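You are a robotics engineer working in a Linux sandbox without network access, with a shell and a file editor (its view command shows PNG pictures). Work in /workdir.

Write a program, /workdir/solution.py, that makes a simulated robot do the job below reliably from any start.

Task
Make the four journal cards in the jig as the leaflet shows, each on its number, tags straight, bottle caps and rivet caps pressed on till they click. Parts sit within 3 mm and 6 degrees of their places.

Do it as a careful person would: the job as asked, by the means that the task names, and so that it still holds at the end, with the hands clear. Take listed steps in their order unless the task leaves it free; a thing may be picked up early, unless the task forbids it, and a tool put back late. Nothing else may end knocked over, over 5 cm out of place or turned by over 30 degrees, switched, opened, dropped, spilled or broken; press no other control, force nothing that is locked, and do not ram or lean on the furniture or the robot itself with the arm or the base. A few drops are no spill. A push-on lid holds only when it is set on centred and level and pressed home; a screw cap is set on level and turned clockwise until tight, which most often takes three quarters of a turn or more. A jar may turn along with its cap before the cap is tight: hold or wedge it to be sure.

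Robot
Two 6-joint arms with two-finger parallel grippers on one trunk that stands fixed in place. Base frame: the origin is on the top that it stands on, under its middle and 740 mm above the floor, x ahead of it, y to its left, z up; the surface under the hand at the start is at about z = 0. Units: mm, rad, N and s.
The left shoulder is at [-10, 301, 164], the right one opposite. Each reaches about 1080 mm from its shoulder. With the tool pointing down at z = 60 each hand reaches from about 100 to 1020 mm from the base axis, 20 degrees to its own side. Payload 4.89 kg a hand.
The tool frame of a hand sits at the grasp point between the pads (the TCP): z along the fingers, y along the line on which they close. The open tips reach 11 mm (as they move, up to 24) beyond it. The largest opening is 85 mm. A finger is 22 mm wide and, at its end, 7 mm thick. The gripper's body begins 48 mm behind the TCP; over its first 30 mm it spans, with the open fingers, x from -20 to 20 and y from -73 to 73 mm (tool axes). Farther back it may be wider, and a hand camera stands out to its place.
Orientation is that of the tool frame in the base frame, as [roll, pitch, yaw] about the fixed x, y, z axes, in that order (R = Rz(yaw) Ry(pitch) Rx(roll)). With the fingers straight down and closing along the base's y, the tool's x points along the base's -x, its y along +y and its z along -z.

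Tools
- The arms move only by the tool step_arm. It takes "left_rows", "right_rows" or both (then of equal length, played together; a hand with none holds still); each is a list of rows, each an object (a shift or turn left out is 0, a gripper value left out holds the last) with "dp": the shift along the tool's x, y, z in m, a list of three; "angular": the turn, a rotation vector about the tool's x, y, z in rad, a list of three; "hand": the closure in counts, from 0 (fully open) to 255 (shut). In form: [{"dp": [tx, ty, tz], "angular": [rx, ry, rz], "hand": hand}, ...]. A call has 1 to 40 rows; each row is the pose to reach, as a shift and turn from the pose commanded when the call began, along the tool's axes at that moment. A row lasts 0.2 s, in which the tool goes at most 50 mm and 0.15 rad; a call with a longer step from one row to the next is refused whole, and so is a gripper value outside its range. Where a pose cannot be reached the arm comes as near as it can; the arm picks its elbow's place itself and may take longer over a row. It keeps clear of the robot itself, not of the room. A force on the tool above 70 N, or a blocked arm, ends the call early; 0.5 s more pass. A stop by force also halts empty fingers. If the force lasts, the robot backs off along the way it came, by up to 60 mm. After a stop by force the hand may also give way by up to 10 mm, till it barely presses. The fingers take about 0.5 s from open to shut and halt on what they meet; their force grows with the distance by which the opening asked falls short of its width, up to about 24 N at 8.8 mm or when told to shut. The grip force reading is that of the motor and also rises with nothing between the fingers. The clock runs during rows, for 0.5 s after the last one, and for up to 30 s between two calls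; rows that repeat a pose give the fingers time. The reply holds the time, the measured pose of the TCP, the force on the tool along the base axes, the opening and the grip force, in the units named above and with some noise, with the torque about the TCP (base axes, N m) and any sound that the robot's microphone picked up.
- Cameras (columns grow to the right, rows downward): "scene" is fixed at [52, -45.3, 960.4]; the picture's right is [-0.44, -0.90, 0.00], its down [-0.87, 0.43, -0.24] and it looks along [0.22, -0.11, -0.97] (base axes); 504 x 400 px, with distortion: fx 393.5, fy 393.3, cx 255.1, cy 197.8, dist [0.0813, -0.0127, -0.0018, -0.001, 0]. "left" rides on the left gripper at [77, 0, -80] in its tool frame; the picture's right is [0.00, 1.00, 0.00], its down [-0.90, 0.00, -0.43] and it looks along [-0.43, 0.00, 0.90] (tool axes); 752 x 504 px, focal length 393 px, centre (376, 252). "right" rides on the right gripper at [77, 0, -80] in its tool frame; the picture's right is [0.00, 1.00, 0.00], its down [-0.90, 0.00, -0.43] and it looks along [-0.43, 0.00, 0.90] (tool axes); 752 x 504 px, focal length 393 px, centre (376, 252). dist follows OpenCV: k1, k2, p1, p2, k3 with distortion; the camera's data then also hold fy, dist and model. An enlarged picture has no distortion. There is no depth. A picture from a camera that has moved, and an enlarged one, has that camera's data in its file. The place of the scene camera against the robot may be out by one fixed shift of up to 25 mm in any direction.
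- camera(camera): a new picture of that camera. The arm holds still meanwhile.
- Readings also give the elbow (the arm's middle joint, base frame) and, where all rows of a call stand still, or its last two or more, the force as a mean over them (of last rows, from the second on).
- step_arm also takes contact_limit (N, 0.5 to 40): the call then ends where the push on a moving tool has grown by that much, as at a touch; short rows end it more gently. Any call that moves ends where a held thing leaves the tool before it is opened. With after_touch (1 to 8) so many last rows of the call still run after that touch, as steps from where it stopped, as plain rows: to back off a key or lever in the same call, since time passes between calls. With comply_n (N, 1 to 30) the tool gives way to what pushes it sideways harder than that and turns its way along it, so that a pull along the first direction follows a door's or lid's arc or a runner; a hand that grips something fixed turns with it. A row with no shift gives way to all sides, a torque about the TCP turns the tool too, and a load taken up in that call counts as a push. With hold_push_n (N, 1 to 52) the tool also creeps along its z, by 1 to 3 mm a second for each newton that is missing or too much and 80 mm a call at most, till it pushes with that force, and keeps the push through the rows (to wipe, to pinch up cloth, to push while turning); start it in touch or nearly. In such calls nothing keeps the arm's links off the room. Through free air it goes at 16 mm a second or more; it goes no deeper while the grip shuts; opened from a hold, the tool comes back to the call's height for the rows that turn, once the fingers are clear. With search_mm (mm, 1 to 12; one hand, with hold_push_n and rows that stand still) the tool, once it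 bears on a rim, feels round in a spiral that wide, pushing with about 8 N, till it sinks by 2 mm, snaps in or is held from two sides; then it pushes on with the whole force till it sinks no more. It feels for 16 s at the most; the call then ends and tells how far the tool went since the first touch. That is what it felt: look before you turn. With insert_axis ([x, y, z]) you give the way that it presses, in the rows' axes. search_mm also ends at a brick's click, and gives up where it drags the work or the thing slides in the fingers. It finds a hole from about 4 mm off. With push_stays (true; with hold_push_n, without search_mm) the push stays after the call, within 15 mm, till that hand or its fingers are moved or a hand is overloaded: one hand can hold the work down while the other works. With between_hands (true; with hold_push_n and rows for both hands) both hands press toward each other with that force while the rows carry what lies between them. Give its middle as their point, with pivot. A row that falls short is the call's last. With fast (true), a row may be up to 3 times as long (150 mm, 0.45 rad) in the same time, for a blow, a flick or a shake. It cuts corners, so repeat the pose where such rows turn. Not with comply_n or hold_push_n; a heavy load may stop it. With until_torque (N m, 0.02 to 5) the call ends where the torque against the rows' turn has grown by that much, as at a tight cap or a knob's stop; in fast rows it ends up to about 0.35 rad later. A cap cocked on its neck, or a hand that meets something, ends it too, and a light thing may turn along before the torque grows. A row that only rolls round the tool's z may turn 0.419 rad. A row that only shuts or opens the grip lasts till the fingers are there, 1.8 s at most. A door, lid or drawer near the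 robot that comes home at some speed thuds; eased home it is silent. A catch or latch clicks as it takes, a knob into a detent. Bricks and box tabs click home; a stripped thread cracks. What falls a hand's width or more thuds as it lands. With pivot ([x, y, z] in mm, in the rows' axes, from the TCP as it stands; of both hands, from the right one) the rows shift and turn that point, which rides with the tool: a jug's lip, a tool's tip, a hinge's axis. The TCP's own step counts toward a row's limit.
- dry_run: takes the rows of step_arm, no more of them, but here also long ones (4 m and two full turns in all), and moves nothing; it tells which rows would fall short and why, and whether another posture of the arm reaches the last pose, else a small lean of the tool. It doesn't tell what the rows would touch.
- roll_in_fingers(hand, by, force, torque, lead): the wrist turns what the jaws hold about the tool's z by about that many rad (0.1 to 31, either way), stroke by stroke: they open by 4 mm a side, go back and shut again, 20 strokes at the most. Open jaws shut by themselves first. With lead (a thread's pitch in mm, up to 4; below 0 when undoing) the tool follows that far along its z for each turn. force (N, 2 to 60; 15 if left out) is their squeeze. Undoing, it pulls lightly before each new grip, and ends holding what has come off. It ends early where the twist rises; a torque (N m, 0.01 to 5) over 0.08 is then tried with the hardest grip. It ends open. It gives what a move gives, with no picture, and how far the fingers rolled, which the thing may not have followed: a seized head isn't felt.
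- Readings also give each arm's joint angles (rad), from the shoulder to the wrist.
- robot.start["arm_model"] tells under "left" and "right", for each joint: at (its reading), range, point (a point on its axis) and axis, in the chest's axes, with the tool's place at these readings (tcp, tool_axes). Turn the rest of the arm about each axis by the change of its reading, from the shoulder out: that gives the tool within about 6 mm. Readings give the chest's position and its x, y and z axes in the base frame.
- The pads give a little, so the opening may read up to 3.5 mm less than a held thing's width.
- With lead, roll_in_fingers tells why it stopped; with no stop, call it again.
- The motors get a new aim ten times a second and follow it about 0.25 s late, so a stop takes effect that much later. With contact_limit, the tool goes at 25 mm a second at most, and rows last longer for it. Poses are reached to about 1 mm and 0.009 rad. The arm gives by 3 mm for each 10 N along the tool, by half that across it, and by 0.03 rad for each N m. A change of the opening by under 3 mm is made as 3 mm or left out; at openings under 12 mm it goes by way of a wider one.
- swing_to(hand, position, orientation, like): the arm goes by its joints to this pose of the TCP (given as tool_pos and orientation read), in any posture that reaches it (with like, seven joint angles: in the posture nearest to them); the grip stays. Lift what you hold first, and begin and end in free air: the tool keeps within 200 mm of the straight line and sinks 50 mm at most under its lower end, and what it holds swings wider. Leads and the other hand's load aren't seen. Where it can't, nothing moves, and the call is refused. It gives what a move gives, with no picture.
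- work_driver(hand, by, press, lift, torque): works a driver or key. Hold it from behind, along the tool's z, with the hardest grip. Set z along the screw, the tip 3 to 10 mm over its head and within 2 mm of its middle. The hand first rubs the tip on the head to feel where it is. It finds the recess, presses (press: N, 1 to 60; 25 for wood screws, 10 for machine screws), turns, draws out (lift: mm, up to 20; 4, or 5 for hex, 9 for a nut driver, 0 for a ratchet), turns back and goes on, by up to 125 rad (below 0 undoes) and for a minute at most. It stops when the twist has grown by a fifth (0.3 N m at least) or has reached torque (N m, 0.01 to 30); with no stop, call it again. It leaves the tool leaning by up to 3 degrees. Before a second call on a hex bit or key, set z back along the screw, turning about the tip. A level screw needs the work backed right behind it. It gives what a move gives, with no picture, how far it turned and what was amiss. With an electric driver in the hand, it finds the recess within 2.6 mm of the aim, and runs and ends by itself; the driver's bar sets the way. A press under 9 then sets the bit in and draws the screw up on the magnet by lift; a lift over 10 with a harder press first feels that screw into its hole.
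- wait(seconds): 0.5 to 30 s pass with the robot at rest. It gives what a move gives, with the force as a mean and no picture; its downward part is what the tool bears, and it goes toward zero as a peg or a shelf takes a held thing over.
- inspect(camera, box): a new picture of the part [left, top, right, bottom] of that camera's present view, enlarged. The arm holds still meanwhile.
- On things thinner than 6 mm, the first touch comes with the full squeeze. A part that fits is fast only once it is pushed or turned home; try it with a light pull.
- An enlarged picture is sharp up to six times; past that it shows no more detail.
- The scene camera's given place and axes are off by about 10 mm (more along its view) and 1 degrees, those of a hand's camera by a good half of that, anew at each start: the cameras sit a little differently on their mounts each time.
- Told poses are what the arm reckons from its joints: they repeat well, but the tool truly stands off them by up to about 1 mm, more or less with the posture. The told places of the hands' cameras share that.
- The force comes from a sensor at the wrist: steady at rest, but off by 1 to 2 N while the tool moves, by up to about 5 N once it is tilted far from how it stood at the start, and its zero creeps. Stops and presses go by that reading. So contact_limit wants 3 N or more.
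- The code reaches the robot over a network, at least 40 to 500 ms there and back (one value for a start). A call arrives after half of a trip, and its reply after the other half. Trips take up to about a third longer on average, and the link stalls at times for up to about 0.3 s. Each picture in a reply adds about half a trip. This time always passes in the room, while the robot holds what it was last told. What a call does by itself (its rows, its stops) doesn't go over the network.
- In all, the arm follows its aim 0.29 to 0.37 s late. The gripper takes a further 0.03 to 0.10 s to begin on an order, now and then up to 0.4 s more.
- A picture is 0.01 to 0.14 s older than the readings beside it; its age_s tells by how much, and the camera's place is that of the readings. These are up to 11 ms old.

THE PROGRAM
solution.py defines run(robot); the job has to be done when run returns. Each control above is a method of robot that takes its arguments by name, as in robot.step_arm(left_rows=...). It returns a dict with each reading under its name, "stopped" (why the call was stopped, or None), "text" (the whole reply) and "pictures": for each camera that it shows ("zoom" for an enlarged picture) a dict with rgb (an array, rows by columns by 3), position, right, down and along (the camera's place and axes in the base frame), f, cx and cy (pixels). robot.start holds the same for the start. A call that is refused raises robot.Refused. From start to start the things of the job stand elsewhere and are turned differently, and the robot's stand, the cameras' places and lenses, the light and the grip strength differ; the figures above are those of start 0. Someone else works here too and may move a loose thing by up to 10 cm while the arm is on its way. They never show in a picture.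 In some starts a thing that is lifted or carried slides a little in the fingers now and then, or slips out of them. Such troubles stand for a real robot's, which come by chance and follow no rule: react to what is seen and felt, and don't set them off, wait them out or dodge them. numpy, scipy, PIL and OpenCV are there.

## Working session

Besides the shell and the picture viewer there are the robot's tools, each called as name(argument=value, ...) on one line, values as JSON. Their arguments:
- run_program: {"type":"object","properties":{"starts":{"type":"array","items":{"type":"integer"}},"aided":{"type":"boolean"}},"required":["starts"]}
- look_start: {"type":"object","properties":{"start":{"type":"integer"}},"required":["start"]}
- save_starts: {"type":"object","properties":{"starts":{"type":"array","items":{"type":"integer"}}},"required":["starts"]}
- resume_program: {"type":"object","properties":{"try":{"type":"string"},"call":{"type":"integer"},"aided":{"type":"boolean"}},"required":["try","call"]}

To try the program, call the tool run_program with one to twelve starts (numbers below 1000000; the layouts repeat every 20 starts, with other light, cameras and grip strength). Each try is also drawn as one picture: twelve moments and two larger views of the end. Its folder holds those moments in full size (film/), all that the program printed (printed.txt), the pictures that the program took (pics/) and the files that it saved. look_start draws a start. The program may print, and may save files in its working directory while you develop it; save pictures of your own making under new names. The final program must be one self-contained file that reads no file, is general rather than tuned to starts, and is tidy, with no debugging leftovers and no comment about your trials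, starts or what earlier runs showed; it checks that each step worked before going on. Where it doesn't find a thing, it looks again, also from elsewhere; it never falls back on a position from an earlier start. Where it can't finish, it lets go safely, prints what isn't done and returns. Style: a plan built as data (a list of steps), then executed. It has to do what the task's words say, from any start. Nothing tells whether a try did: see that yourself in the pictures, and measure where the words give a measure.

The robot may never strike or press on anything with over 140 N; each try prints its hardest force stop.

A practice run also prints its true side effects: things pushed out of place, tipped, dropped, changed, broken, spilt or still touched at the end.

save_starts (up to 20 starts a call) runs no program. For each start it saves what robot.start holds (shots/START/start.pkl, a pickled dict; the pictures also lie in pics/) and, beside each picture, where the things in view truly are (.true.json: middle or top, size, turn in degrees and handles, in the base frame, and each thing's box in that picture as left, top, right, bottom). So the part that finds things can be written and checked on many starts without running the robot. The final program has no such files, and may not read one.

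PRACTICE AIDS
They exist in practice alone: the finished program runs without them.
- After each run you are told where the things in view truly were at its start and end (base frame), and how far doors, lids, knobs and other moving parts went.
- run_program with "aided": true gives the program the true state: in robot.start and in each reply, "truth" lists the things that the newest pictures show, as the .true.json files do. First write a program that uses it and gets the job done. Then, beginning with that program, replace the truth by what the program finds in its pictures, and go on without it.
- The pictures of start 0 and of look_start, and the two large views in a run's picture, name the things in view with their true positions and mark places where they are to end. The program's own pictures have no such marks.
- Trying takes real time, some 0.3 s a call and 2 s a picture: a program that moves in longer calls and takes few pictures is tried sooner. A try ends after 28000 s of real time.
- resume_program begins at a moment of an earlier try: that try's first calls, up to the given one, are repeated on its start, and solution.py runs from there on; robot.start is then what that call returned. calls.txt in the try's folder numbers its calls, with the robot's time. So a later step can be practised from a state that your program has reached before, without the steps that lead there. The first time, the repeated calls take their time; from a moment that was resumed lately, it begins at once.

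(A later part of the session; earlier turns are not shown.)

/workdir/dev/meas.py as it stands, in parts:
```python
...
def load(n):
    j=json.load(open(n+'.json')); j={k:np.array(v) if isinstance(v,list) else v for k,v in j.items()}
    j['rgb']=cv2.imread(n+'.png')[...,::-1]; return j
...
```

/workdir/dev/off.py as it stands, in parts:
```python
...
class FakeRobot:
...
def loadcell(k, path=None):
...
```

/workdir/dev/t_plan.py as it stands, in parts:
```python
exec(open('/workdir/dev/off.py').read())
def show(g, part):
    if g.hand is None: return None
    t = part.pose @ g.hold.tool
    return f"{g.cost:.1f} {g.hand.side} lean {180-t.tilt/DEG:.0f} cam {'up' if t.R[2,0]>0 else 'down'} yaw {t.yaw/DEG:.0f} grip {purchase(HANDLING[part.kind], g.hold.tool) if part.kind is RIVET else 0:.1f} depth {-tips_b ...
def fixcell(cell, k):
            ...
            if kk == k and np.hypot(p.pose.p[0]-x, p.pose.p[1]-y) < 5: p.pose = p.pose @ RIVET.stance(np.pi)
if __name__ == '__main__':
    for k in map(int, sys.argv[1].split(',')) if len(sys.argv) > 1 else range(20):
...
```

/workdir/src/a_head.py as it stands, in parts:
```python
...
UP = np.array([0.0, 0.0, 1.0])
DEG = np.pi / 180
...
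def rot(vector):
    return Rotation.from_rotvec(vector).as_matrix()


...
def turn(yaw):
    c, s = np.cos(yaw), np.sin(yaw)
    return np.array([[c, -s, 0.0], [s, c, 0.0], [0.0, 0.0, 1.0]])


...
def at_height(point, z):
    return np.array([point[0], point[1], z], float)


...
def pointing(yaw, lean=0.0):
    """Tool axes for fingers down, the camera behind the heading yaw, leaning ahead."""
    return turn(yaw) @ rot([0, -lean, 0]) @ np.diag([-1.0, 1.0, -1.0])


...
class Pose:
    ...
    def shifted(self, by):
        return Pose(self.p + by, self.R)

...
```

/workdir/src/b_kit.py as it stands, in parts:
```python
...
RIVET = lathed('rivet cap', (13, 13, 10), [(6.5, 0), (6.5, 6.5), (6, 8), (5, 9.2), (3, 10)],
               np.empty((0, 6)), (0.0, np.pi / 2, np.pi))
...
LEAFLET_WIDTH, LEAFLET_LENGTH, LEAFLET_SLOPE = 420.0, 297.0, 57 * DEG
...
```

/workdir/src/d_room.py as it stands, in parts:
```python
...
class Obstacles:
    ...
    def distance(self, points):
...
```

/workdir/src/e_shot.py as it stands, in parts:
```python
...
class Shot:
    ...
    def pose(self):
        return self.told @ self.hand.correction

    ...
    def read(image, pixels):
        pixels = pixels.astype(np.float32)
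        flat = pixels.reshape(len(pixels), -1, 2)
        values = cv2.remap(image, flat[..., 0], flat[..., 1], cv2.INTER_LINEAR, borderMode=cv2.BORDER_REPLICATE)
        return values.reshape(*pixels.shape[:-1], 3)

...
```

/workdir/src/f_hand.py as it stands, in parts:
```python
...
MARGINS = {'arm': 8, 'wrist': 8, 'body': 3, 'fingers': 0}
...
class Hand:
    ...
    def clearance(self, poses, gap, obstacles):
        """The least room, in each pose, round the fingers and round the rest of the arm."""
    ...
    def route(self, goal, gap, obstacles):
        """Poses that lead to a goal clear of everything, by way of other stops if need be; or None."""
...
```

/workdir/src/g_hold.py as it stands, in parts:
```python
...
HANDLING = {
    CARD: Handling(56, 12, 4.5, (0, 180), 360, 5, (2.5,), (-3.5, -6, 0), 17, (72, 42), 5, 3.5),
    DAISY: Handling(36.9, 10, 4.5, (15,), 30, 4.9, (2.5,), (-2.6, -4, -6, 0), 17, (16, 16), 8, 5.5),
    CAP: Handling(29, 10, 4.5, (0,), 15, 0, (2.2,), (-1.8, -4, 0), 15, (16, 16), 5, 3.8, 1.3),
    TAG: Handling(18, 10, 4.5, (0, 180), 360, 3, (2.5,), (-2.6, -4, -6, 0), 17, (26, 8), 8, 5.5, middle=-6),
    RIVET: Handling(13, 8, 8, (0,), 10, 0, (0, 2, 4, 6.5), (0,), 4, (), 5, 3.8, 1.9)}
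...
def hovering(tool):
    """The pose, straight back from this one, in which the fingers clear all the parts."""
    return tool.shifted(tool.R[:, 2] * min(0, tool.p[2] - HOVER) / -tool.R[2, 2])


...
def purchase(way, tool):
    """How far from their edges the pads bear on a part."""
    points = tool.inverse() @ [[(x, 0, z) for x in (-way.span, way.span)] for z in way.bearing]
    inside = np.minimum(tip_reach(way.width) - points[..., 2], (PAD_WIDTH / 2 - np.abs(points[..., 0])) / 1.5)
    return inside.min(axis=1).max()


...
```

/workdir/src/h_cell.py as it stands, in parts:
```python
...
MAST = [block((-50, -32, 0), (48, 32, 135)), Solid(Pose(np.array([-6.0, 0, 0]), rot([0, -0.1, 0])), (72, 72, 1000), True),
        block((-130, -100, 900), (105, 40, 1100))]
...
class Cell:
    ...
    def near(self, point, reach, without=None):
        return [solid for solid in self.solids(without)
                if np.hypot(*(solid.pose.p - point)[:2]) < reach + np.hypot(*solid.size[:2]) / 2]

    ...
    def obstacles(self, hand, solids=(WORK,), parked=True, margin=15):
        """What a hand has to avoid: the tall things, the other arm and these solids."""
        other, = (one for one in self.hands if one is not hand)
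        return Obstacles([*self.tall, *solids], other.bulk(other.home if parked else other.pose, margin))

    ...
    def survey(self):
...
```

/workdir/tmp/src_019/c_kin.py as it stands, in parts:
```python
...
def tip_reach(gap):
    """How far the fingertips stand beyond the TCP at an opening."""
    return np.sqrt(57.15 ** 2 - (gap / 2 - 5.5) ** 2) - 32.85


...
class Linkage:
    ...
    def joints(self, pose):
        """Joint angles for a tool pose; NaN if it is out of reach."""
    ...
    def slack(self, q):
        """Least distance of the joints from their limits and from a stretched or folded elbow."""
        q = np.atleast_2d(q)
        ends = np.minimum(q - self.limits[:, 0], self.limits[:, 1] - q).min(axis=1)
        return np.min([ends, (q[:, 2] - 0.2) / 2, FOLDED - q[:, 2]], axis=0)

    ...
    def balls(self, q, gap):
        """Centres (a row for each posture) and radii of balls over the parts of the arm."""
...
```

View /workdir/tmp/a.png

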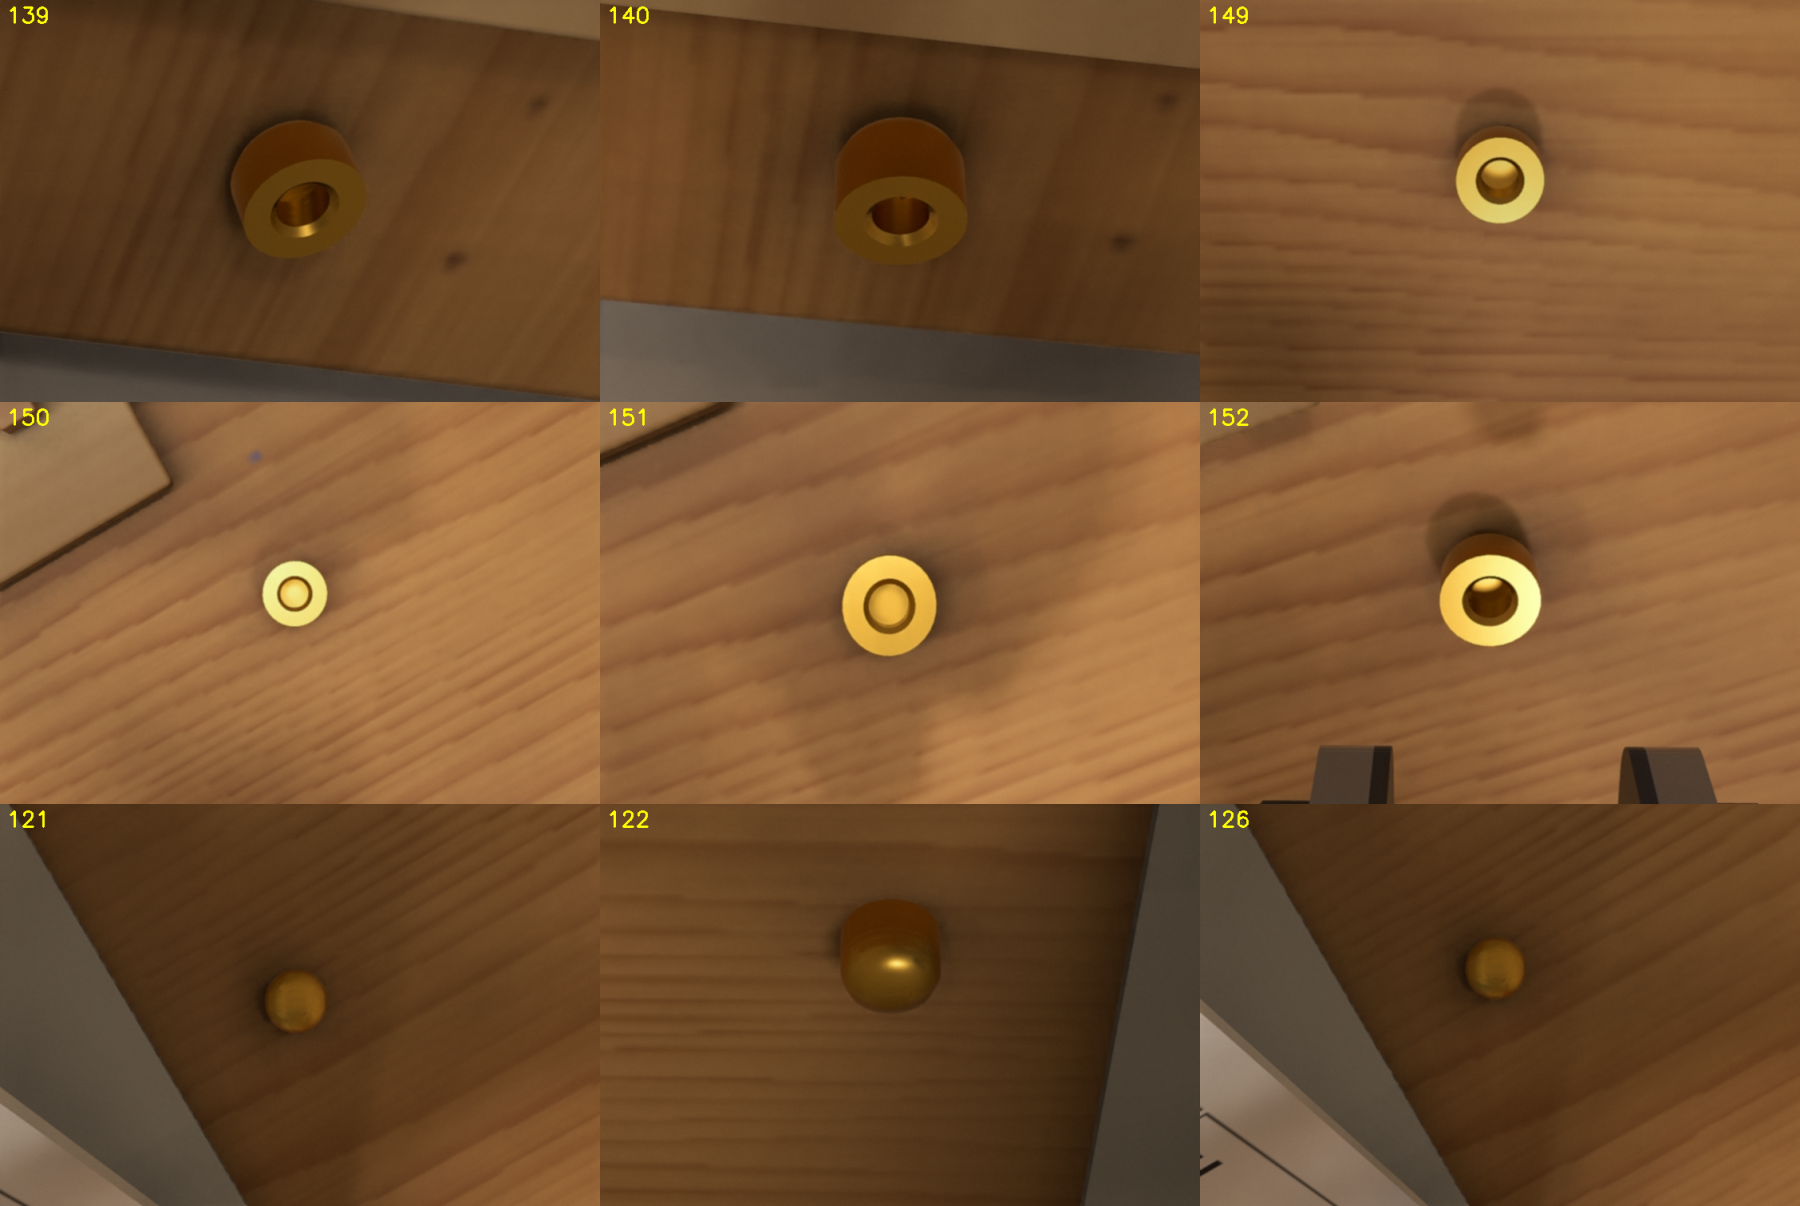

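```bash
cd /workdir && cat > dev/t_l.py <<'E'
exec(open('/workdir/dev/off.py').read())
def detail(hand, pose, gap, obstacles):
    q = hand.arm.joints(pose); balls = hand.arm.balls(q, gap); out = {'slack': hand.arm.slack(q)[0].round(2)}
    for name, m in MARGINS.items():
        c, r = balls[name]; d = obstacles.distance(c[0]) - r; out[name] = (round(d.min()-m, 1), c[0][d.argmin()].round().tolist())
    return q.round(2), out
for run, k, side, idx in (('021_start3', 3, 1, 79), ('021_start10', 10, 0, -1)):
    cell = loadcell(k, f'/workdir/runs/{run}/survey.pkl'); st = pickle.load(open(f'/workdir/runs/{run}/state.pkl', 'rb'))
    h = cell.hands[side]; P = Pose(*st['shots'][idx]['tool']); print(P.p, P.yaw/DEG)
    if k == 10: P = Pose(np.array([640, -729, 192.]), pointing(-30*DEG))
    ob = cell.obstacles(h, parked=False)
    for Q in (P, P.shifted(70*UP), Pose(at_height(P.p, 82), P.R)): print(detail(h, Q, 29, ob), h.clearance([Q], 29, ob).T)
    h.aim = P; print(h.route(h.home, 29, ob) is not None, h.route(Pose(at_height(P.p, 82), P.R), 29, ob) is not None)
E
python dev/t_l.py
```

```text
[ 449.3 -398.2   81.7] 15.297973129992988
(array([ 0.98,  1.14,  0.5 ,  1.72,  1.57, -1.9 ]), {'slack': np.float64(0.15), 'arm': (np.float64(73.5), [107.0, 103.0, 297.0]), 'wrist': (np.float64(92.4), [442.0, -388.0, 241.0]), 'body': (np.float64(41.5), [439.0, -363.0, 108.0]), 'fingers': (np.float64(10.3), [434.0, -382.0, 56.0])}) [[10.3  41.45]]
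(array([ 0.98,  1.15,  0.29,  1.53,  1.57, -1.9 ]), {'slack': np.float64(0.05), 'arm': (np.float64(73.2), [108.0, 101.0, 294.0]), 'wrist': (np.float64(92.4), [442.0, -388.0, 311.0]), 'body': (np.float64(66.2), [460.0, -445.0, 220.0]), 'fingers': (np.float64(80.3), [434.0, -382.0, 126.0])}) [[-inf -inf]]
(array([ 0.98,  1.14,  0.5 ,  1.72,  1.57, -1.9 ]), {'slack': np.float64(0.15), 'arm': (np.float64(73.5), [107.0, 103.0, 297.0]), 'wrist': (np.float64(92.4), [442.0, -388.0, 242.0]), 'body': (np.float64(41.8), [439.0, -363.0, 109.0]), 'fingers': (np.float64(10.6), [434.0, -382.0, 57.0])}) [[10.6  41.75]]
True True
[ 378.2 -458.9  245.2] -179.9087476710785
(array([-0.69,  0.41,  1.47,  1.88,  1.57, -0.17]), {'slack': np.float64(0.63), 'arm': (np.float64(19.4), [482.0, -763.0, 434.0]), 'wrist': (np.float64(1.6), [470.0, -776.0, 434.0]), 'body': (np.float64(4.0), [666.0, -683.0, 256.0]), 'fingers': (np.float64(27.3), [646.0, -709.0, 180.0])}) [[27.31  1.62]]
(array([-0.69,  0.37,  1.34,  1.71,  1.57, -0.17]), {'slack': np.float64(0.57), 'arm': (np.float64(19.4), [482.0, -763.0, 504.0]), 'wrist': (np.float64(1.6), [470.0, -776.0, 504.0]), 'body': (np.float64(26.4), [680.0, -742.0, 350.0]), 'fingers': (np.float64(44.0), [655.0, -714.0, 250.0])}) [[44.04  1.62]]
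(array([-0.69,  0.52,  1.61,  2.13,  1.57, -0.17]), {'slack': np.float64(0.71), 'arm': (np.float64(19.4), [482.0, -763.0, 324.0]), 'wrist': (np.float64(1.6), [470.0, -776.0, 324.0]), 'body': (np.float64(2.5), [666.0, -683.0, 146.0]), 'fingers': (np.float64(12.4), [637.0, -748.0, 62.0])}) [[12.41  1.62]]
True False
```

```bash
cd /workdir && cat > dev/t_l.py <<'E'
exec(open('/workdir/dev/off.py').read())
cell = loadcell(3, f'/workdir/runs/021_start3/survey.pkl')
h = cell.hands[1]; ob = cell.obstacles(h, parked=False)
for yaw in (15, 17, 19):
  for load in (None, 1):
    P = Pose(np.array([452.9, -400.7, 82.3]), pointing((yaw-180)*DEG)); h.aim = P; h.load = load
    print(P.yaw/DEG, h.arm.joints(P), h.clearance([P], 29.7, ob).T, h.route(h.home, 29.7, ob) is not None)
    for level in (True, False):
        leg = h.leg(P, h.home, level); print(h.clearance(leg, 29.7, ob).min(axis=0).round())
E
python dev/t_l.py
```

```text
15.000000000000014 [ 0.98  1.32  0.11  1.43  1.57 -1.9 ] [[-inf -inf]] False
[34. 54. 75. 72. 69. 66. 64. 63. 63. 63. 63. 63. 64. 66. 69. 71. 75. 78. 78. 77. 76. 73. 69.]
[-inf -inf -inf -inf -inf  58.  55.  53.  54.  54.  52.  52.  55.  61.  63.  63.  63.  63.  62.  62.  61.  60.  59.  58.  58.  58.  59.  59.  61.  62.  64.  66.  69.]
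15.000000000000014 [ 0.98  1.32  0.11  1.43  1.57 -1.9 ] [[-inf -inf]] False
[27. 42. 56. 71. 74. 71. 69. 67. 65. 64. 63. 63. 63. 63. 63. 63. 63. 64. 65. 66. 68. 70. 72. 74. 76. 78. 78. 78. 77. 76. 74. 72. 69.]
[-inf -inf -inf -inf -inf -inf -inf  61.  58.  55.  54.  53.  54.  55.  54.  52.  52.  53.  55.  58.  62.  63.  63.  63.  63.  63.  63.  63.  62.  62.  61.  60.  59.  59.  58.  58.  58.  58.  58.
  59.  59.  60.  61.  62.  63.  64.  65.  67.  69.]
16.999999999999993 [ 0.98  1.32  0.11  1.43  1.57 -1.87] [[-inf -inf]] False
[34. 56. 74. 70. 67. 65. 63. 63. 63. 63. 63. 64. 66. 68. 71. 74. 77. 78. 78. 76. 73. 69.]
[-inf -inf -inf -inf -inf  58.  55.  53.  54.  53.  52.  52.  55.  61.  63.  63.  63.  63.  62.  62.  61.  60.  59.  58.  58.  58.  59.  60.  61.  62.  64.  66.  69.]
16.999999999999993 [ 0.98  1.32  0.11  1.43  1.57 -1.87] [[-inf -inf]] False
[27. 42. 56. 71. 73. 70. 68. 66. 65. 64. 63. 63. 63. 63. 63. 63. 63. 64. 65. 66. 68. 70. 72. 74. 76. 78. 78. 78. 77. 76. 75. 72. 69.]
[-inf -inf -inf -inf -inf -inf -inf  61.  58.  55.  54.  53.  54.  55.  53.  52.  52.  52.  54.  57.  62.  63.  63.  63.  63.  63.  63.  63.  62.  62.  61.  60.  59.  59.  58.  58.  58.  58.  58.
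  59.  59.  60.  61.  62.  63.  64.  65.  67.  69.]
18.999999999999993 [ 0.98  1.32  0.11  1.43  1.57 -1.83] [[-inf -inf]] False
[34. 56. 73. 69. 67. 64. 63. 63. 63. 63. 63. 64. 66. 68. 71. 74. 78. 79. 78. 76. 74. 69.]
[-inf -inf -inf -inf -inf  58.  55.  53.  54.  53.  51.  52.  55.  61.  63.  63.  63.  63.  62.  62.  61.  60.  59.  58.  58.  58.  59.  60.  61.  63.  64.  66.  69.]
18.999999999999993 [ 0.98  1.32  0.11  1.43  1.57 -1.83] [[-inf -inf]] False
[27. 42. 56. 71. 72. 69. 67. 66. 64. 63. 63. 63. 63. 63. 63. 63. 63. 64. 65. 67. 68. 70. 72. 74. 77. 79. 79. 78. 77. 76. 75. 72. 69.]
[-inf -inf -inf -inf -inf -inf -inf  61.  58.  55.  54.  53.  54.  55.  53.  51.  51.  52.  54.  57.  61.  63.  63.  63.  63.  63.  63.  63.  62.  62.  61.  60.  59.  59.  58.  58.  58.  58.  59.
  59.  59.  60.  61.  62.  63.  64.  66.  67.  69.]
```

```bash
cd /workdir && cat > dev/t_l.py <<'E'
exec(open('/workdir/dev/off.py').read())
st = FakeRobot(0).start
for s in ('left', 'right'): print(s, {k: v for k, v in st['arm_model'][s].items() if k in ('range', 'at')})
from t_plan import fixcell
for k in (2, 4, 7, 15, 19):
    cell = loadcell(k); fixcell(cell, k)
    side, leaf = cell.tall[len(MAST)], cell.tall[len(MAST)+1]
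    print(k, 'wall', side.pose @ [-200, 0, 0], side.pose.yaw/DEG, 'leaflet corner', leaf.pose @ [-LEAFLET_LENGTH/2, -LEAFLET_WIDTH/2, 10], leaf.pose @ [LEAFLET_LENGTH/2, -LEAFLET_WIDTH/2, 10], [p.pose.p.round().tolist() for p in cell.loose if p.kind is RIVET])
E
cd dev && python t_l.py
```

```text
left {'at': [0.52866, 0.40073, 0.0, 1.15785, 1.55875, 1.57045, 0.52936], 'range': [[-2.96706, 2.96706], [-1.65806, 1.95477], [0.0, 0.0], [0.03491, 2.86234], [-1.15192, 4.76475], [-2.96706, 2.96706], [-3.05433, 3.05433]]}
right {'at': [-0.17663, -0.58259, 0.0, 2.16962, 1.58703, 1.56975, -0.17698], 'range': [[-2.96706, 2.96706], [-1.65806, 1.95477], [0.0, 0.0], [0.03491, 2.86234], [-1.15192, 4.76475], [-2.96706, 2.96706], [-3.05433, 3.05433]]}Traceback (most recent call last):
  File "/workdir/dev/t_l.py", line 6, in <module>
    cell = loadcell(k); fixcell(cell, k)
                        ~~~~~~~^^^^^^^^^
  File "/workdir/dev/t_plan.py", line 9, in fixcell
    if HANDLING[p.kind].stand: cell.stands.append((p.kind, p.pose))
       ~~~~~~~~^^^^^^^^
KeyError: Kind(name='daisy', size=(38, 38, 3), marks=array([[ 15.03,  -3.28,   3.  ,   0.99,   0.12,   0.  ],
       [ 16.3 ,  -2.99,   3.  ,   0.95,   0.32,   0.  ],
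       [ 17.41,  -2.47,   3.  ,   0.85,   0.53,   0.  ],
       [ 18.27,  -1.76,   3.  ,   0.67,   0.74,   0.  ],
       [ 18.81,  -0.92,   3.  ,   0.38,   0.92,   0.  ],
       [ 19.  ,   0.  ,   3.  ,   0.  ,   1.  ,   0.  ],
       [ 18.81,   0.92,   3.  ,  -0.38,   0.92,   0.  ],
       [ 18.27,   1.76,   3.  ,  -0.67,   0.74,   0.  ],
       [ 17.41,   2.47,   3.  ,  -0.85,   0.53,   0.  ],
       [ 16.3 ,   2.99,   3.  ,  -0.95,   0.32,   0.  ],
       [ 15.03,   3.28,   3.  ,  -0.99,   0.12,   0.  ],
       [ 14.66,   4.68,   3.  ,   0.8 ,   0.6 ,   0.  ],
       [ 15.62,   5.56,   3.  ,   0.66,   0.75,   0.  ],
       [ 16.32,   6.56,   3.  ,   0.47,   0.88,   0.  ],
       [ 16.71,   7.61,   3.  ,   0.21,   0.98,   0.  ],
       [ 16.75,   8.61,   3.  ,  -0.13,   0.99,   0.  ],
       [ 16.45,   9.5 ,   3.  ,  -0.5 ,   0.87,   0.  ],
       [ 15.83,  10.2 ,   3.  ,  -0.79,   0.61,   0.  ],
       [ 14.94,  10.66,   3.  ,  -0.95,   0.31,   0.  ],
       [ 13.84,  10.85,   3.  ,  -1.  ,   0.03,   0.  ],
       [ 12.62,  10.74,   3.  ,  -0.98,  -0.2 ,   0.  ],
       [ 11.38,  10.36,   3.  ,  -0.92,  -0.39,   0.  ],
       [ 10.36,  11.38,   3.  ,   0.39,   0.92,   0.  ],
       [ 10.74,  12.62,   3.  ,   0.2 ,   0.98,   0.  ],
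       [ 10.85,  13.84,   3.  ,  -0.03,   1.  ,   0.  ],
       [ 10.66,  14.94,   3.  ,  -0.31,   0.95,   0.  ],
       [ 10.2 ,  15.83,   3.  ,  -0.61,   0.79,   0.  ],
       [  9.5 ,  16.45,   3.  ,  -0.87,   0.5 ,   0.  ],
       [  8.61,  16.75,   3.  ,  -0.99,   0.13,   0.  ],
       [  7.61,  16.71,   3.  ,  -0.98,  -0.21,   0.  ],
       [  6.56,  16.32,   3.  ,  -0.88,  -0.47,   0.  ],
       [  5.56,  15.62,   3.  ,  -0.75,  -0.66,   0.  ],
       [  4.68,  14.66,   3.  ,  -0.6 ,  -0.8 ,   0.  ],
       [  3.28,  15.03,   3.  ,  -0.12,   0.99,   0.  ],
       [  2.99,  16.3 ,   3.  ,  -0.32,   0.95,   0.  ],
       [  2.47,  17.41,   3.  ,  -0.53,   0.85,   0.  ],
       [  1.76,  18.27,   3.  ,  -0.74,   0.67,   0.  ],
       [  0.92,  18.81,   3.  ,  -0.92,   0.38,   0.  ],
       [  0.  ,  19.  ,   3.  ,  -1.  ,   0.  ,   0.  ],
       [ -0.92,  18.81,   3.  ,  -0.92,  -0.38,   0.  ],
       [ -1.76,  18.27,   3.  ,  -0.74,  -0.67,   0.  ],
       [ -2.47,  17.41,   3.  ,  -0.53,  -0.85,   0.  ],
       [ -2.99,  16.3 ,   3.  ,  -0.32,  -0.95,   0.  ],
       [ -3.28,  15.03,   3.  ,  -0.12,  -0.99,   0.  ],
       [ -4.68,  14.66,   3.  ,  -0.6 ,   0.8 ,   0.  ],
       [ -5.56,  15.62,   3.  ,  -0.75,   0.66,   0.  ],
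       [ -6.56,  16.32,   3.  ,  -0.88,   0.47,   0.  ],
       [ -7.61,  16.71,   3.  ,  -0.98,   0.21,   0.  ],
       [ -8.61,  16.75,   3.  ,  -0.99,  -0.13,   0.  ],
       [ -9.5 ,  16.45,   3.  ,  -0.87,  -0.5 ,   0.  ],
       [-10.2 ,  15.83,   3.  ,  -0.61,  -0.79,   0.  ],
       [-10.66,  14.94,   3.  ,  -0.31,  -0.95,   0.  ],
       [-10.85,  13.84,   3.  ,  -0.03,  -1.  ,   0.  ],
       [-10.74,  12.62,   3.  ,   0.2 ,  -0.98,   0.  ],
       [-10.36,  11.38,   3.  ,   0.39,  -0.92,   0.  ],
       [-11.38,  10.36,   3.  ,  -0.92,   0.39,   0.  ],
       [-12.62,  10.74,   3.  ,  -0.98,   0.2 ,   0.  ],
       [-13.84,  10.85,   3.  ,  -1.  ,  -0.03,   0.  ],
       [-14.94,  10.66,   3.  ,  -0.95,  -0.31,   0.  ],
       [-15.83,  10.2 ,   3.  ,  -0.79,  -0.61,   0.  ],
       [-16.45,   9.5 ,   3.  ,  -0.5 ,  -0.87,   0.  ],
       [-16.75,   8.61,   3.  ,  -0.13,  -0.99,   0.  ],
       [-16.71,   7.61,   3.  ,   0.21,  -0.98,   0.  ],
       [-16.32,   6.56,   3.  ,   0.47,  -0.88,   0.  ],
       [-15.62,   5.56,   3.  ,   0.66,  -0.75,   0.  ],
       [-14.66,   4.68,   3.  ,   0.8 ,  -0.6 ,   0.  ],
       [-15.03,   3.28,   3.  ,  -0.99,  -0.12,   0.  ],
       [-16.3 ,   2.99,   3.  ,  -0.95,  -0.32,   0.  ],
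       [-17.41,   2.47,   3.  ,  -0.85,  -0.53,   0.  ],
       [-18.27,   1.76,   3.  ,  -0.67,  -0.74,   0.  ],
       [-18.81,   0.92,   3.  ,  -0.38,  -0.92,   0.  ],
       [-19.  ,   0.  ,   3.  ,  -0.  ,  -1.  ,   0.  ],
       [-18.81,  -0.92,   3.  ,   0.38,  -0.92,   0.  ],
       [-18.27,  -1.76,   3.  ,   0.67,  -0.74,   0.  ],
       [-17.41,  -2.47,   3.  ,   0.85,  -0.53,   0.  ],
       [-16.3 ,  -2.99,   3.  ,   0.95,  -0.32,   0.  ],
       [-15.03,  -3.28,   3.  ,   0.99,  -0.12,   0.  ],
       [-14.66,  -4.68,   3.  ,  -0.8 ,  -0.6 ,   0.  ],
       [-15.62,  -5.56,   3.  ,  -0.66,  -0.75,   0.  ],
       [-16.32,  -6.56,   3.  ,  -0.47,  -0.88,   0.  ],
       [-16.71,  -7.61,   3.  ,  -0.21,  -0.98,   0.  ],
       [-16.75,  -8.61,   3.  ,   0.13,  -0.99,   0.  ],
       [-16.45,  -9.5 ,   3.  ,   0.5 ,  -0.87,   0.  ],
       [-15.83, -10.2 ,   3.  ,   0.79,  -0.61,   0.  ],
       [-14.94, -10.66,   3.  ,   0.95,  -0.31,   0.  ],
       [-13.84, -10.85,   3.  ,   1.  ,  -0.03,   0.  ],
       [-12.62, -10.74,   3.  ,   0.98,   0.2 ,   0.  ],
       [-11.38, -10.36,   3.  ,   0.92,   0.39,   0.  ],
       [-10.36, -11.38,   3.  ,  -0.39,  -0.92,   0.  ],
       [-10.74, -12.62,   3.  ,  -0.2 ,  -0.98,   0.  ],
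       [-10.85, -13.84,   3.  ,   0.03,  -1.  ,   0.  ],
       [-10.66, -14.94,   3.  ,   0.31,  -0.95,   0.  ],
       [-10.2 , -15.83,   3.  ,   0.61,  -0.79,   0.  ],
       [ -9.5 , -16.45,   3.  ,   0.87,  -0.5 ,   0.  ],
       [ -8.61, -16.75,   3.  ,   0.99,  -0.13,   0.  ],
       [ -7.61, -16.71,   3.  ,   0.98,   0.21,   0.  ],
       [ -6.56, -16.32,   3.  ,   0.88,   0.47,   0.  ],
       [ -5.56, -15.62,   3.  ,   0.75,   0.66,   0.  ],
       [ -4.68, -14.66,   3.  ,   0.6 ,   0.8 ,   0.  ],
       [ -3.28, -15.03,   3.  ,   0.12,  -0.99,   0.  ],
       [ -2.99, -16.3 ,   3.  ,   0.32,  -0.95,   0.  ],
       [ -2.47, -17.41,   3.  ,   0.53,  -0.85,   0.  ],
       [ -1.76, -18.27,   3.  ,   0.74,  -0.67,   0.  ],
       [ -0.92, -18.81,   3.  ,   0.92,  -0.38,   0.  ],
       [ -0.  , -19.  ,   3.  ,   1.  ,  -0.  ,   0.  ],
       [  0.92, -18.81,   3.  ,   0.92,   0.38,   0.  ],
       [  1.76, -18.27,   3.  ,   0.74,   0.67,   0.  ],
       [  2.47, -17.41,   3.  ,   0.53,   0.85,   0.  ],
       [  2.99, -16.3 ,   3.  ,   0.32,   0.95,   0.  ],
       [  3.28, -15.03,   3.  ,   0.12,   0.99,   0.  ],
       [  4.68, -14.66,   3.  ,   0.6 ,  -0.8 ,   0.  ],
       [  5.56, -15.62,   3.  ,   0.75,  -0.66,   0.  ],
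       [  6.56, -16.32,   3.  ,   0.88,  -0.47,   0.  ],
       [  7.61, -16.71,   3.  ,   0.98,  -0.21,   0.  ],
       [  8.61, -16.75,   3.  ,   0.99,   0.13,   0.  ],
       [  9.5 , -16.45,   3.  ,   0.87,   0.5 ,   0.  ],
       [ 10.2 , -15.83,   3.  ,   0.61,   0.79,   0.  ],
       [ 10.66, -14.94,   3.  ,   0.31,   0.95,   0.  ],
       [ 10.85, -13.84,   3.  ,   0.03,   1.  ,   0.  ],
       [ 10.74, -12.62,   3.  ,  -0.2 ,   0.98,   0.  ],
       [ 10.36, -11.38,   3.  ,  -0.39,   0.92,   0.  ],
       [ 11.38, -10.36,   3.  ,   0.92,  -0.39,   0.  ],
       [ 12.62, -10.74,   3.  ,   0.98,  -0.2 ,   0.  ],
       [ 13.84, -10.85,   3.  ,   1.  ,   0.03,   0.  ],
       [ 14.94, -10.66,   3.  ,   0.95,   0.31,   0.  ],
       [ 15.83, -10.2 ,   3.  ,   0.79,   0.61,   0.  ],
       [ 16.45,  -9.5 ,   3.  ,   0.5 ,   0.87,   0.  ],
       [ 16.75,  -8.61,   3.  ,   0.13,   0.99,   0.  ],
       [ 16.71,  -7.61,   3.  ,  -0.21,   0.98,   0.  ],
       [ 16.32,  -6.56,   3.  ,  -0.47,   0.88,   0.  ],
       [ 15.62,  -5.56,   3.  ,  -0.66,   0.75,   0.  ],
       [ 14.66,  -4.68,   3.  ,  -0.8 ,   0.6 ,   0.  ],
       [  3.  ,   0.  ,   3.  ,  -0.  ,   1.  ,   0.  ],
       [  2.77,   1.15,   3.  ,  -0.38,   0.92,   0.  ],
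       [  2.12,   2.12,   3.  ,  -0.71,   0.71,   0.  ],
       [  1.15,   2.77,   3.  ,  -0.92,   0.38,   0.  ],
       [  0.  ,   3.  ,   3.  ,  -1.  ,   0.  ,   0.  ],
       [ -1.15,   2.77,   3.  ,  -0.92,  -0.38,  -0.  ],
       [ -2.12,   2.12,   3.  ,  -0.71,  -0.71,  -0.  ],
       [ -2.77,   1.15,   3.  ,  -0.38,  -0.92,  -0.  ],
       [ -3.  ,   0.  ,   3.  ,  -0.  ,  -1.  ,  -0.  ],
       [ -2.77,  -1.15,   3.  ,   0.38,  -0.92,  -0.  ],
       [ -2.12,  -2.12,   3.  ,   0.71,  -0.71,  -0.  ],
       [ -1.15,  -2.77,   3.  ,   0.92,  -0.38,  -0.  ],
       [ -0.  ,  -3.  ,   3.  ,   1.  ,  -0.  ,  -0.  ],
       [  1.15,  -2.77,   3.  ,   0.92,   0.38,   0.  ],
       [  2.12,  -2.12,   3.  ,   0.71,   0.71,   0.  ],
       [  2.77,  -1.15,   3.  ,   0.38,   0.92,   0.  ]]), rims=array([[[15.03, -3.28,  3.  ,  0.99,  0.12,  0.  ],
        [16.3 , -2.99,  3.  ,  0.95,  0.32,  0.  ],
        [17.41, -2.47,  3.  ,  0.85,  0.53,  0.  ],
        ...,
        [16.32, -6.56,  3.  , -0.47,  0.88,  0.  ],
        [15.62, -5.56,  3.  , -0.66,  0.75,  0.  ],
        [14.66, -4.68,  3.  , -0.8 ,  0.6 ,  0.  ]],

       [[15.03, -3.28,  0.  ,  0.99,  0.12,  0.  ],
        [16.3 , -2.99,  0.  ,  0.95,  0.32,  0.  ],
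        [17.41, -2.47,  0.  ,  0.85,  0.53,  0.  ],
        ...,
        [16.32, -6.56,  0.  , -0.47,  0.88,  0.  ],
        [15.62, -5.56,  0.  , -0.66,  0.75,  0.  ],
        [14.66, -4.68,  0.  , -0.8 ,  0.6 ,  0.  ]]], shape=(2, 132, 6)), period=0.5235987755982988, round=True, under=None, tilts=(0.0,))
```

```bash
cd /workdir && python - <<'E'
s=open('dev/t_plan.py').read(); i=s.index('def show'); j=s.index("if __name__")
open('dev/off.py','a').write(s[i:j]); open('dev/t_plan.py','w').write(s[:i]+s[j:])
E
cat > dev/t_hard.py <<'E'
exec(open('/workdir/dev/off.py').read())
way = HANDLING[RIVET]; rng = np.random.default_rng(0)
def make(p, x):
    yaw, lean, roll, shift = x
    axes = pointing(yaw, lean) @ rot([roll, 0, 0])
    hx = turn(yaw) @ [1, 0, 0]
    corners_ = np.array([[sx*11, sy*(8.5+o), 0] for sx in (-1, 1) for sy in (-1, 1) for o in (0, 7)])
    ray = axes[:, 2]
    tip = p + shift*hx; tip = tip + UP*(-(corners_ @ axes.T)[:, 2].min())
    tool = Pose(tip - tip_reach(13)*ray, axes)
    return tool, purchase(way, Pose(-p) @ tool)
for k, xy in eval(sys.argv[1]):
    cell = loadcell(k); fixcell(cell, k)
    side, leaf = cell.tall[len(MAST)], cell.tall[len(MAST)+1]
    part = min((p for p in cell.loose if p.kind is RIVET), key=lambda p: np.linalg.norm(p.pose.p[:2]-xy)); p = part.pose.p
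    print(k, p, 'wall', side.pose @ [-200, 0, 0], 'leaflet corner', leaf.pose @ [-LEAFLET_LENGTH/2, -LEAFLET_WIDTH/2, 10])
    for h in cell.hands:
        ob = cell.obstacles(h, cell.near(p, 260, part))
        def score(X):
            T, G = zip(*[make(p, x) for x in X])
            r = np.min([h.clearance([t.shifted(2*UP + s*(hovering(t).p-t.p)) for t in T], 19, ob) for s in (0, 0.3)], axis=0)
            return np.array(G), r
        for maxroll in (0, 0.2):
            X = np.c_[rng.uniform(-np.pi, np.pi, 3000), rng.uniform(-1.2, 1.2, 3000), rng.uniform(-maxroll, maxroll, 3000), rng.uniform(-12, 12, 3000)]
            for it in range(7):
                G, r = score(X); m = np.minimum(np.minimum((G-2)*4, (r[0]-1)*10), r[1]); o = np.argsort(-m)[:40]; B = X[o]; b = (m[o[0]], G[o[0]], r[:, o[0]])
                X = np.vstack([B, np.repeat(B, 15, 0) + rng.normal(size=(600, 4))*[.12, .06, .04, 1.5]*0.8**it]); X[:, 2] = X[:, 2].clip(-maxroll, maxroll); X[:, 1] = X[:, 1].clip(-1.3, 1.3)
            print('  ', h.side, 'roll', maxroll, 'merit %.1f grip %.1f' % b[:2], b[2], 'yaw/lean/roll', B[0, :3]/DEG, 'shift %.1f' % B[0, 3], flush=True)
E
(python dev/t_hard.py "[(2,(591,-400)),(4,(172,-490))]" > tmp/p1.txt 2>&1 &  python dev/t_hard.py "[(7,(445,-525)),(15,(612,-435))]" > tmp/p2.txt 2>&1; wait); cat tmp/p1.txt tmp/p2.txt | cut -c1-200 | head -40
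```

```text
2 [ 590.61 -400.2     0.  ] wall [ 399.  -536.4    0. ] leaflet corner [ 530.14 -366.4     0.  ]
   right roll 0 merit -12.4 grip -0.9 [  2.13 -12.4 ] yaw/lean/roll [106.   -10.29   0.  ] shift -13.3
   right roll 0.2 merit -5.6 grip 0.6 [ 1.93 -5.61] yaw/lean/roll [80.14 -9.31 11.46] shift -10.5
   left roll 0 merit -9.7 grip -0.4 [ 2.08 -9.66] yaw/lean/roll [187.39 -55.13   0.  ] shift -1.3
   left roll 0.2 merit -9.7 grip -0.4 [ 2.04 -9.66] yaw/lean/roll [183.18 -57.22   3.24] shift -1.6
4 [ 171.84 -490.29    0.  ] wall [ 399.   -533.67    0.  ] leaflet corner [ 510.73 -402.76    0.  ]
   right roll 0 merit -9.6 grip 1.3 [ 0.14 -9.58] yaw/lean/roll [ 32.38 -46.01   0.  ] shift -11.7
   right roll 0.2 merit -9.3 grip 1.8 [ 0.56 -9.29] yaw/lean/roll [ 36.11 -45.52  -2.35] shift -10.1
   left roll 0 merit 1.6 grip 2.4 [1.2  1.74] yaw/lean/roll [ 42.7  -36.75   0.  ] shift -9.2
   left roll 0.2 merit 3.4 grip 2.9 [1.38 3.49] yaw/lean/roll [ 55.22 -50.14  -4.45] shift -7.2
7 [ 445.35 -525.      0.  ] wall [ 398.61 -534.39    0.  ] leaflet corner [ 527.46 -372.54    0.  ]
   right roll 0 merit -5.4 grip 0.7 [ 0.46 -5.16] yaw/lean/roll [ 90.87 -57.67   0.  ] shift -2.6
   right roll 0.2 merit -5.6 grip 0.6 [ 0.47 -3.77] yaw/lean/roll [ 91.47 -56.97  -0.99] shift -2.6
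   left roll 0 merit -5.1 grip 0.7 [0.49 5.62] yaw/lean/roll [-89.15  26.95   0.  ] shift -1.4
   left roll 0.2 merit -6.3 grip 0.4 [ 0.37 -3.13] yaw/lean/roll [ 91.36 -55.18  -0.88] shift -2.4
15 [ 612. -435.    0.] wall [ 399.   -536.09    0.  ] leaflet corner [ 522.35 -388.51    0.  ]
   right roll 0 merit -18.1 grip -2.4 [  2.08 -18.12] yaw/lean/roll [-16.07  54.15   0.  ] shift -1.2
   right roll 0.2 merit -14.1 grip 0.0 [  1.94 -14.1 ] yaw/lean/roll [106.7  -21.57  11.46] shift -11.7
   left roll 0 merit -12.0 grip -1.0 [  2.08 -12.03] yaw/lean/roll [171.6  -54.01   0.  ] shift -0.6
   left roll 0.2 merit -12.1 grip -1.0 [  2.07 -12.07] yaw/lean/roll [170.27 -55.59   0.94] shift -0.7
```

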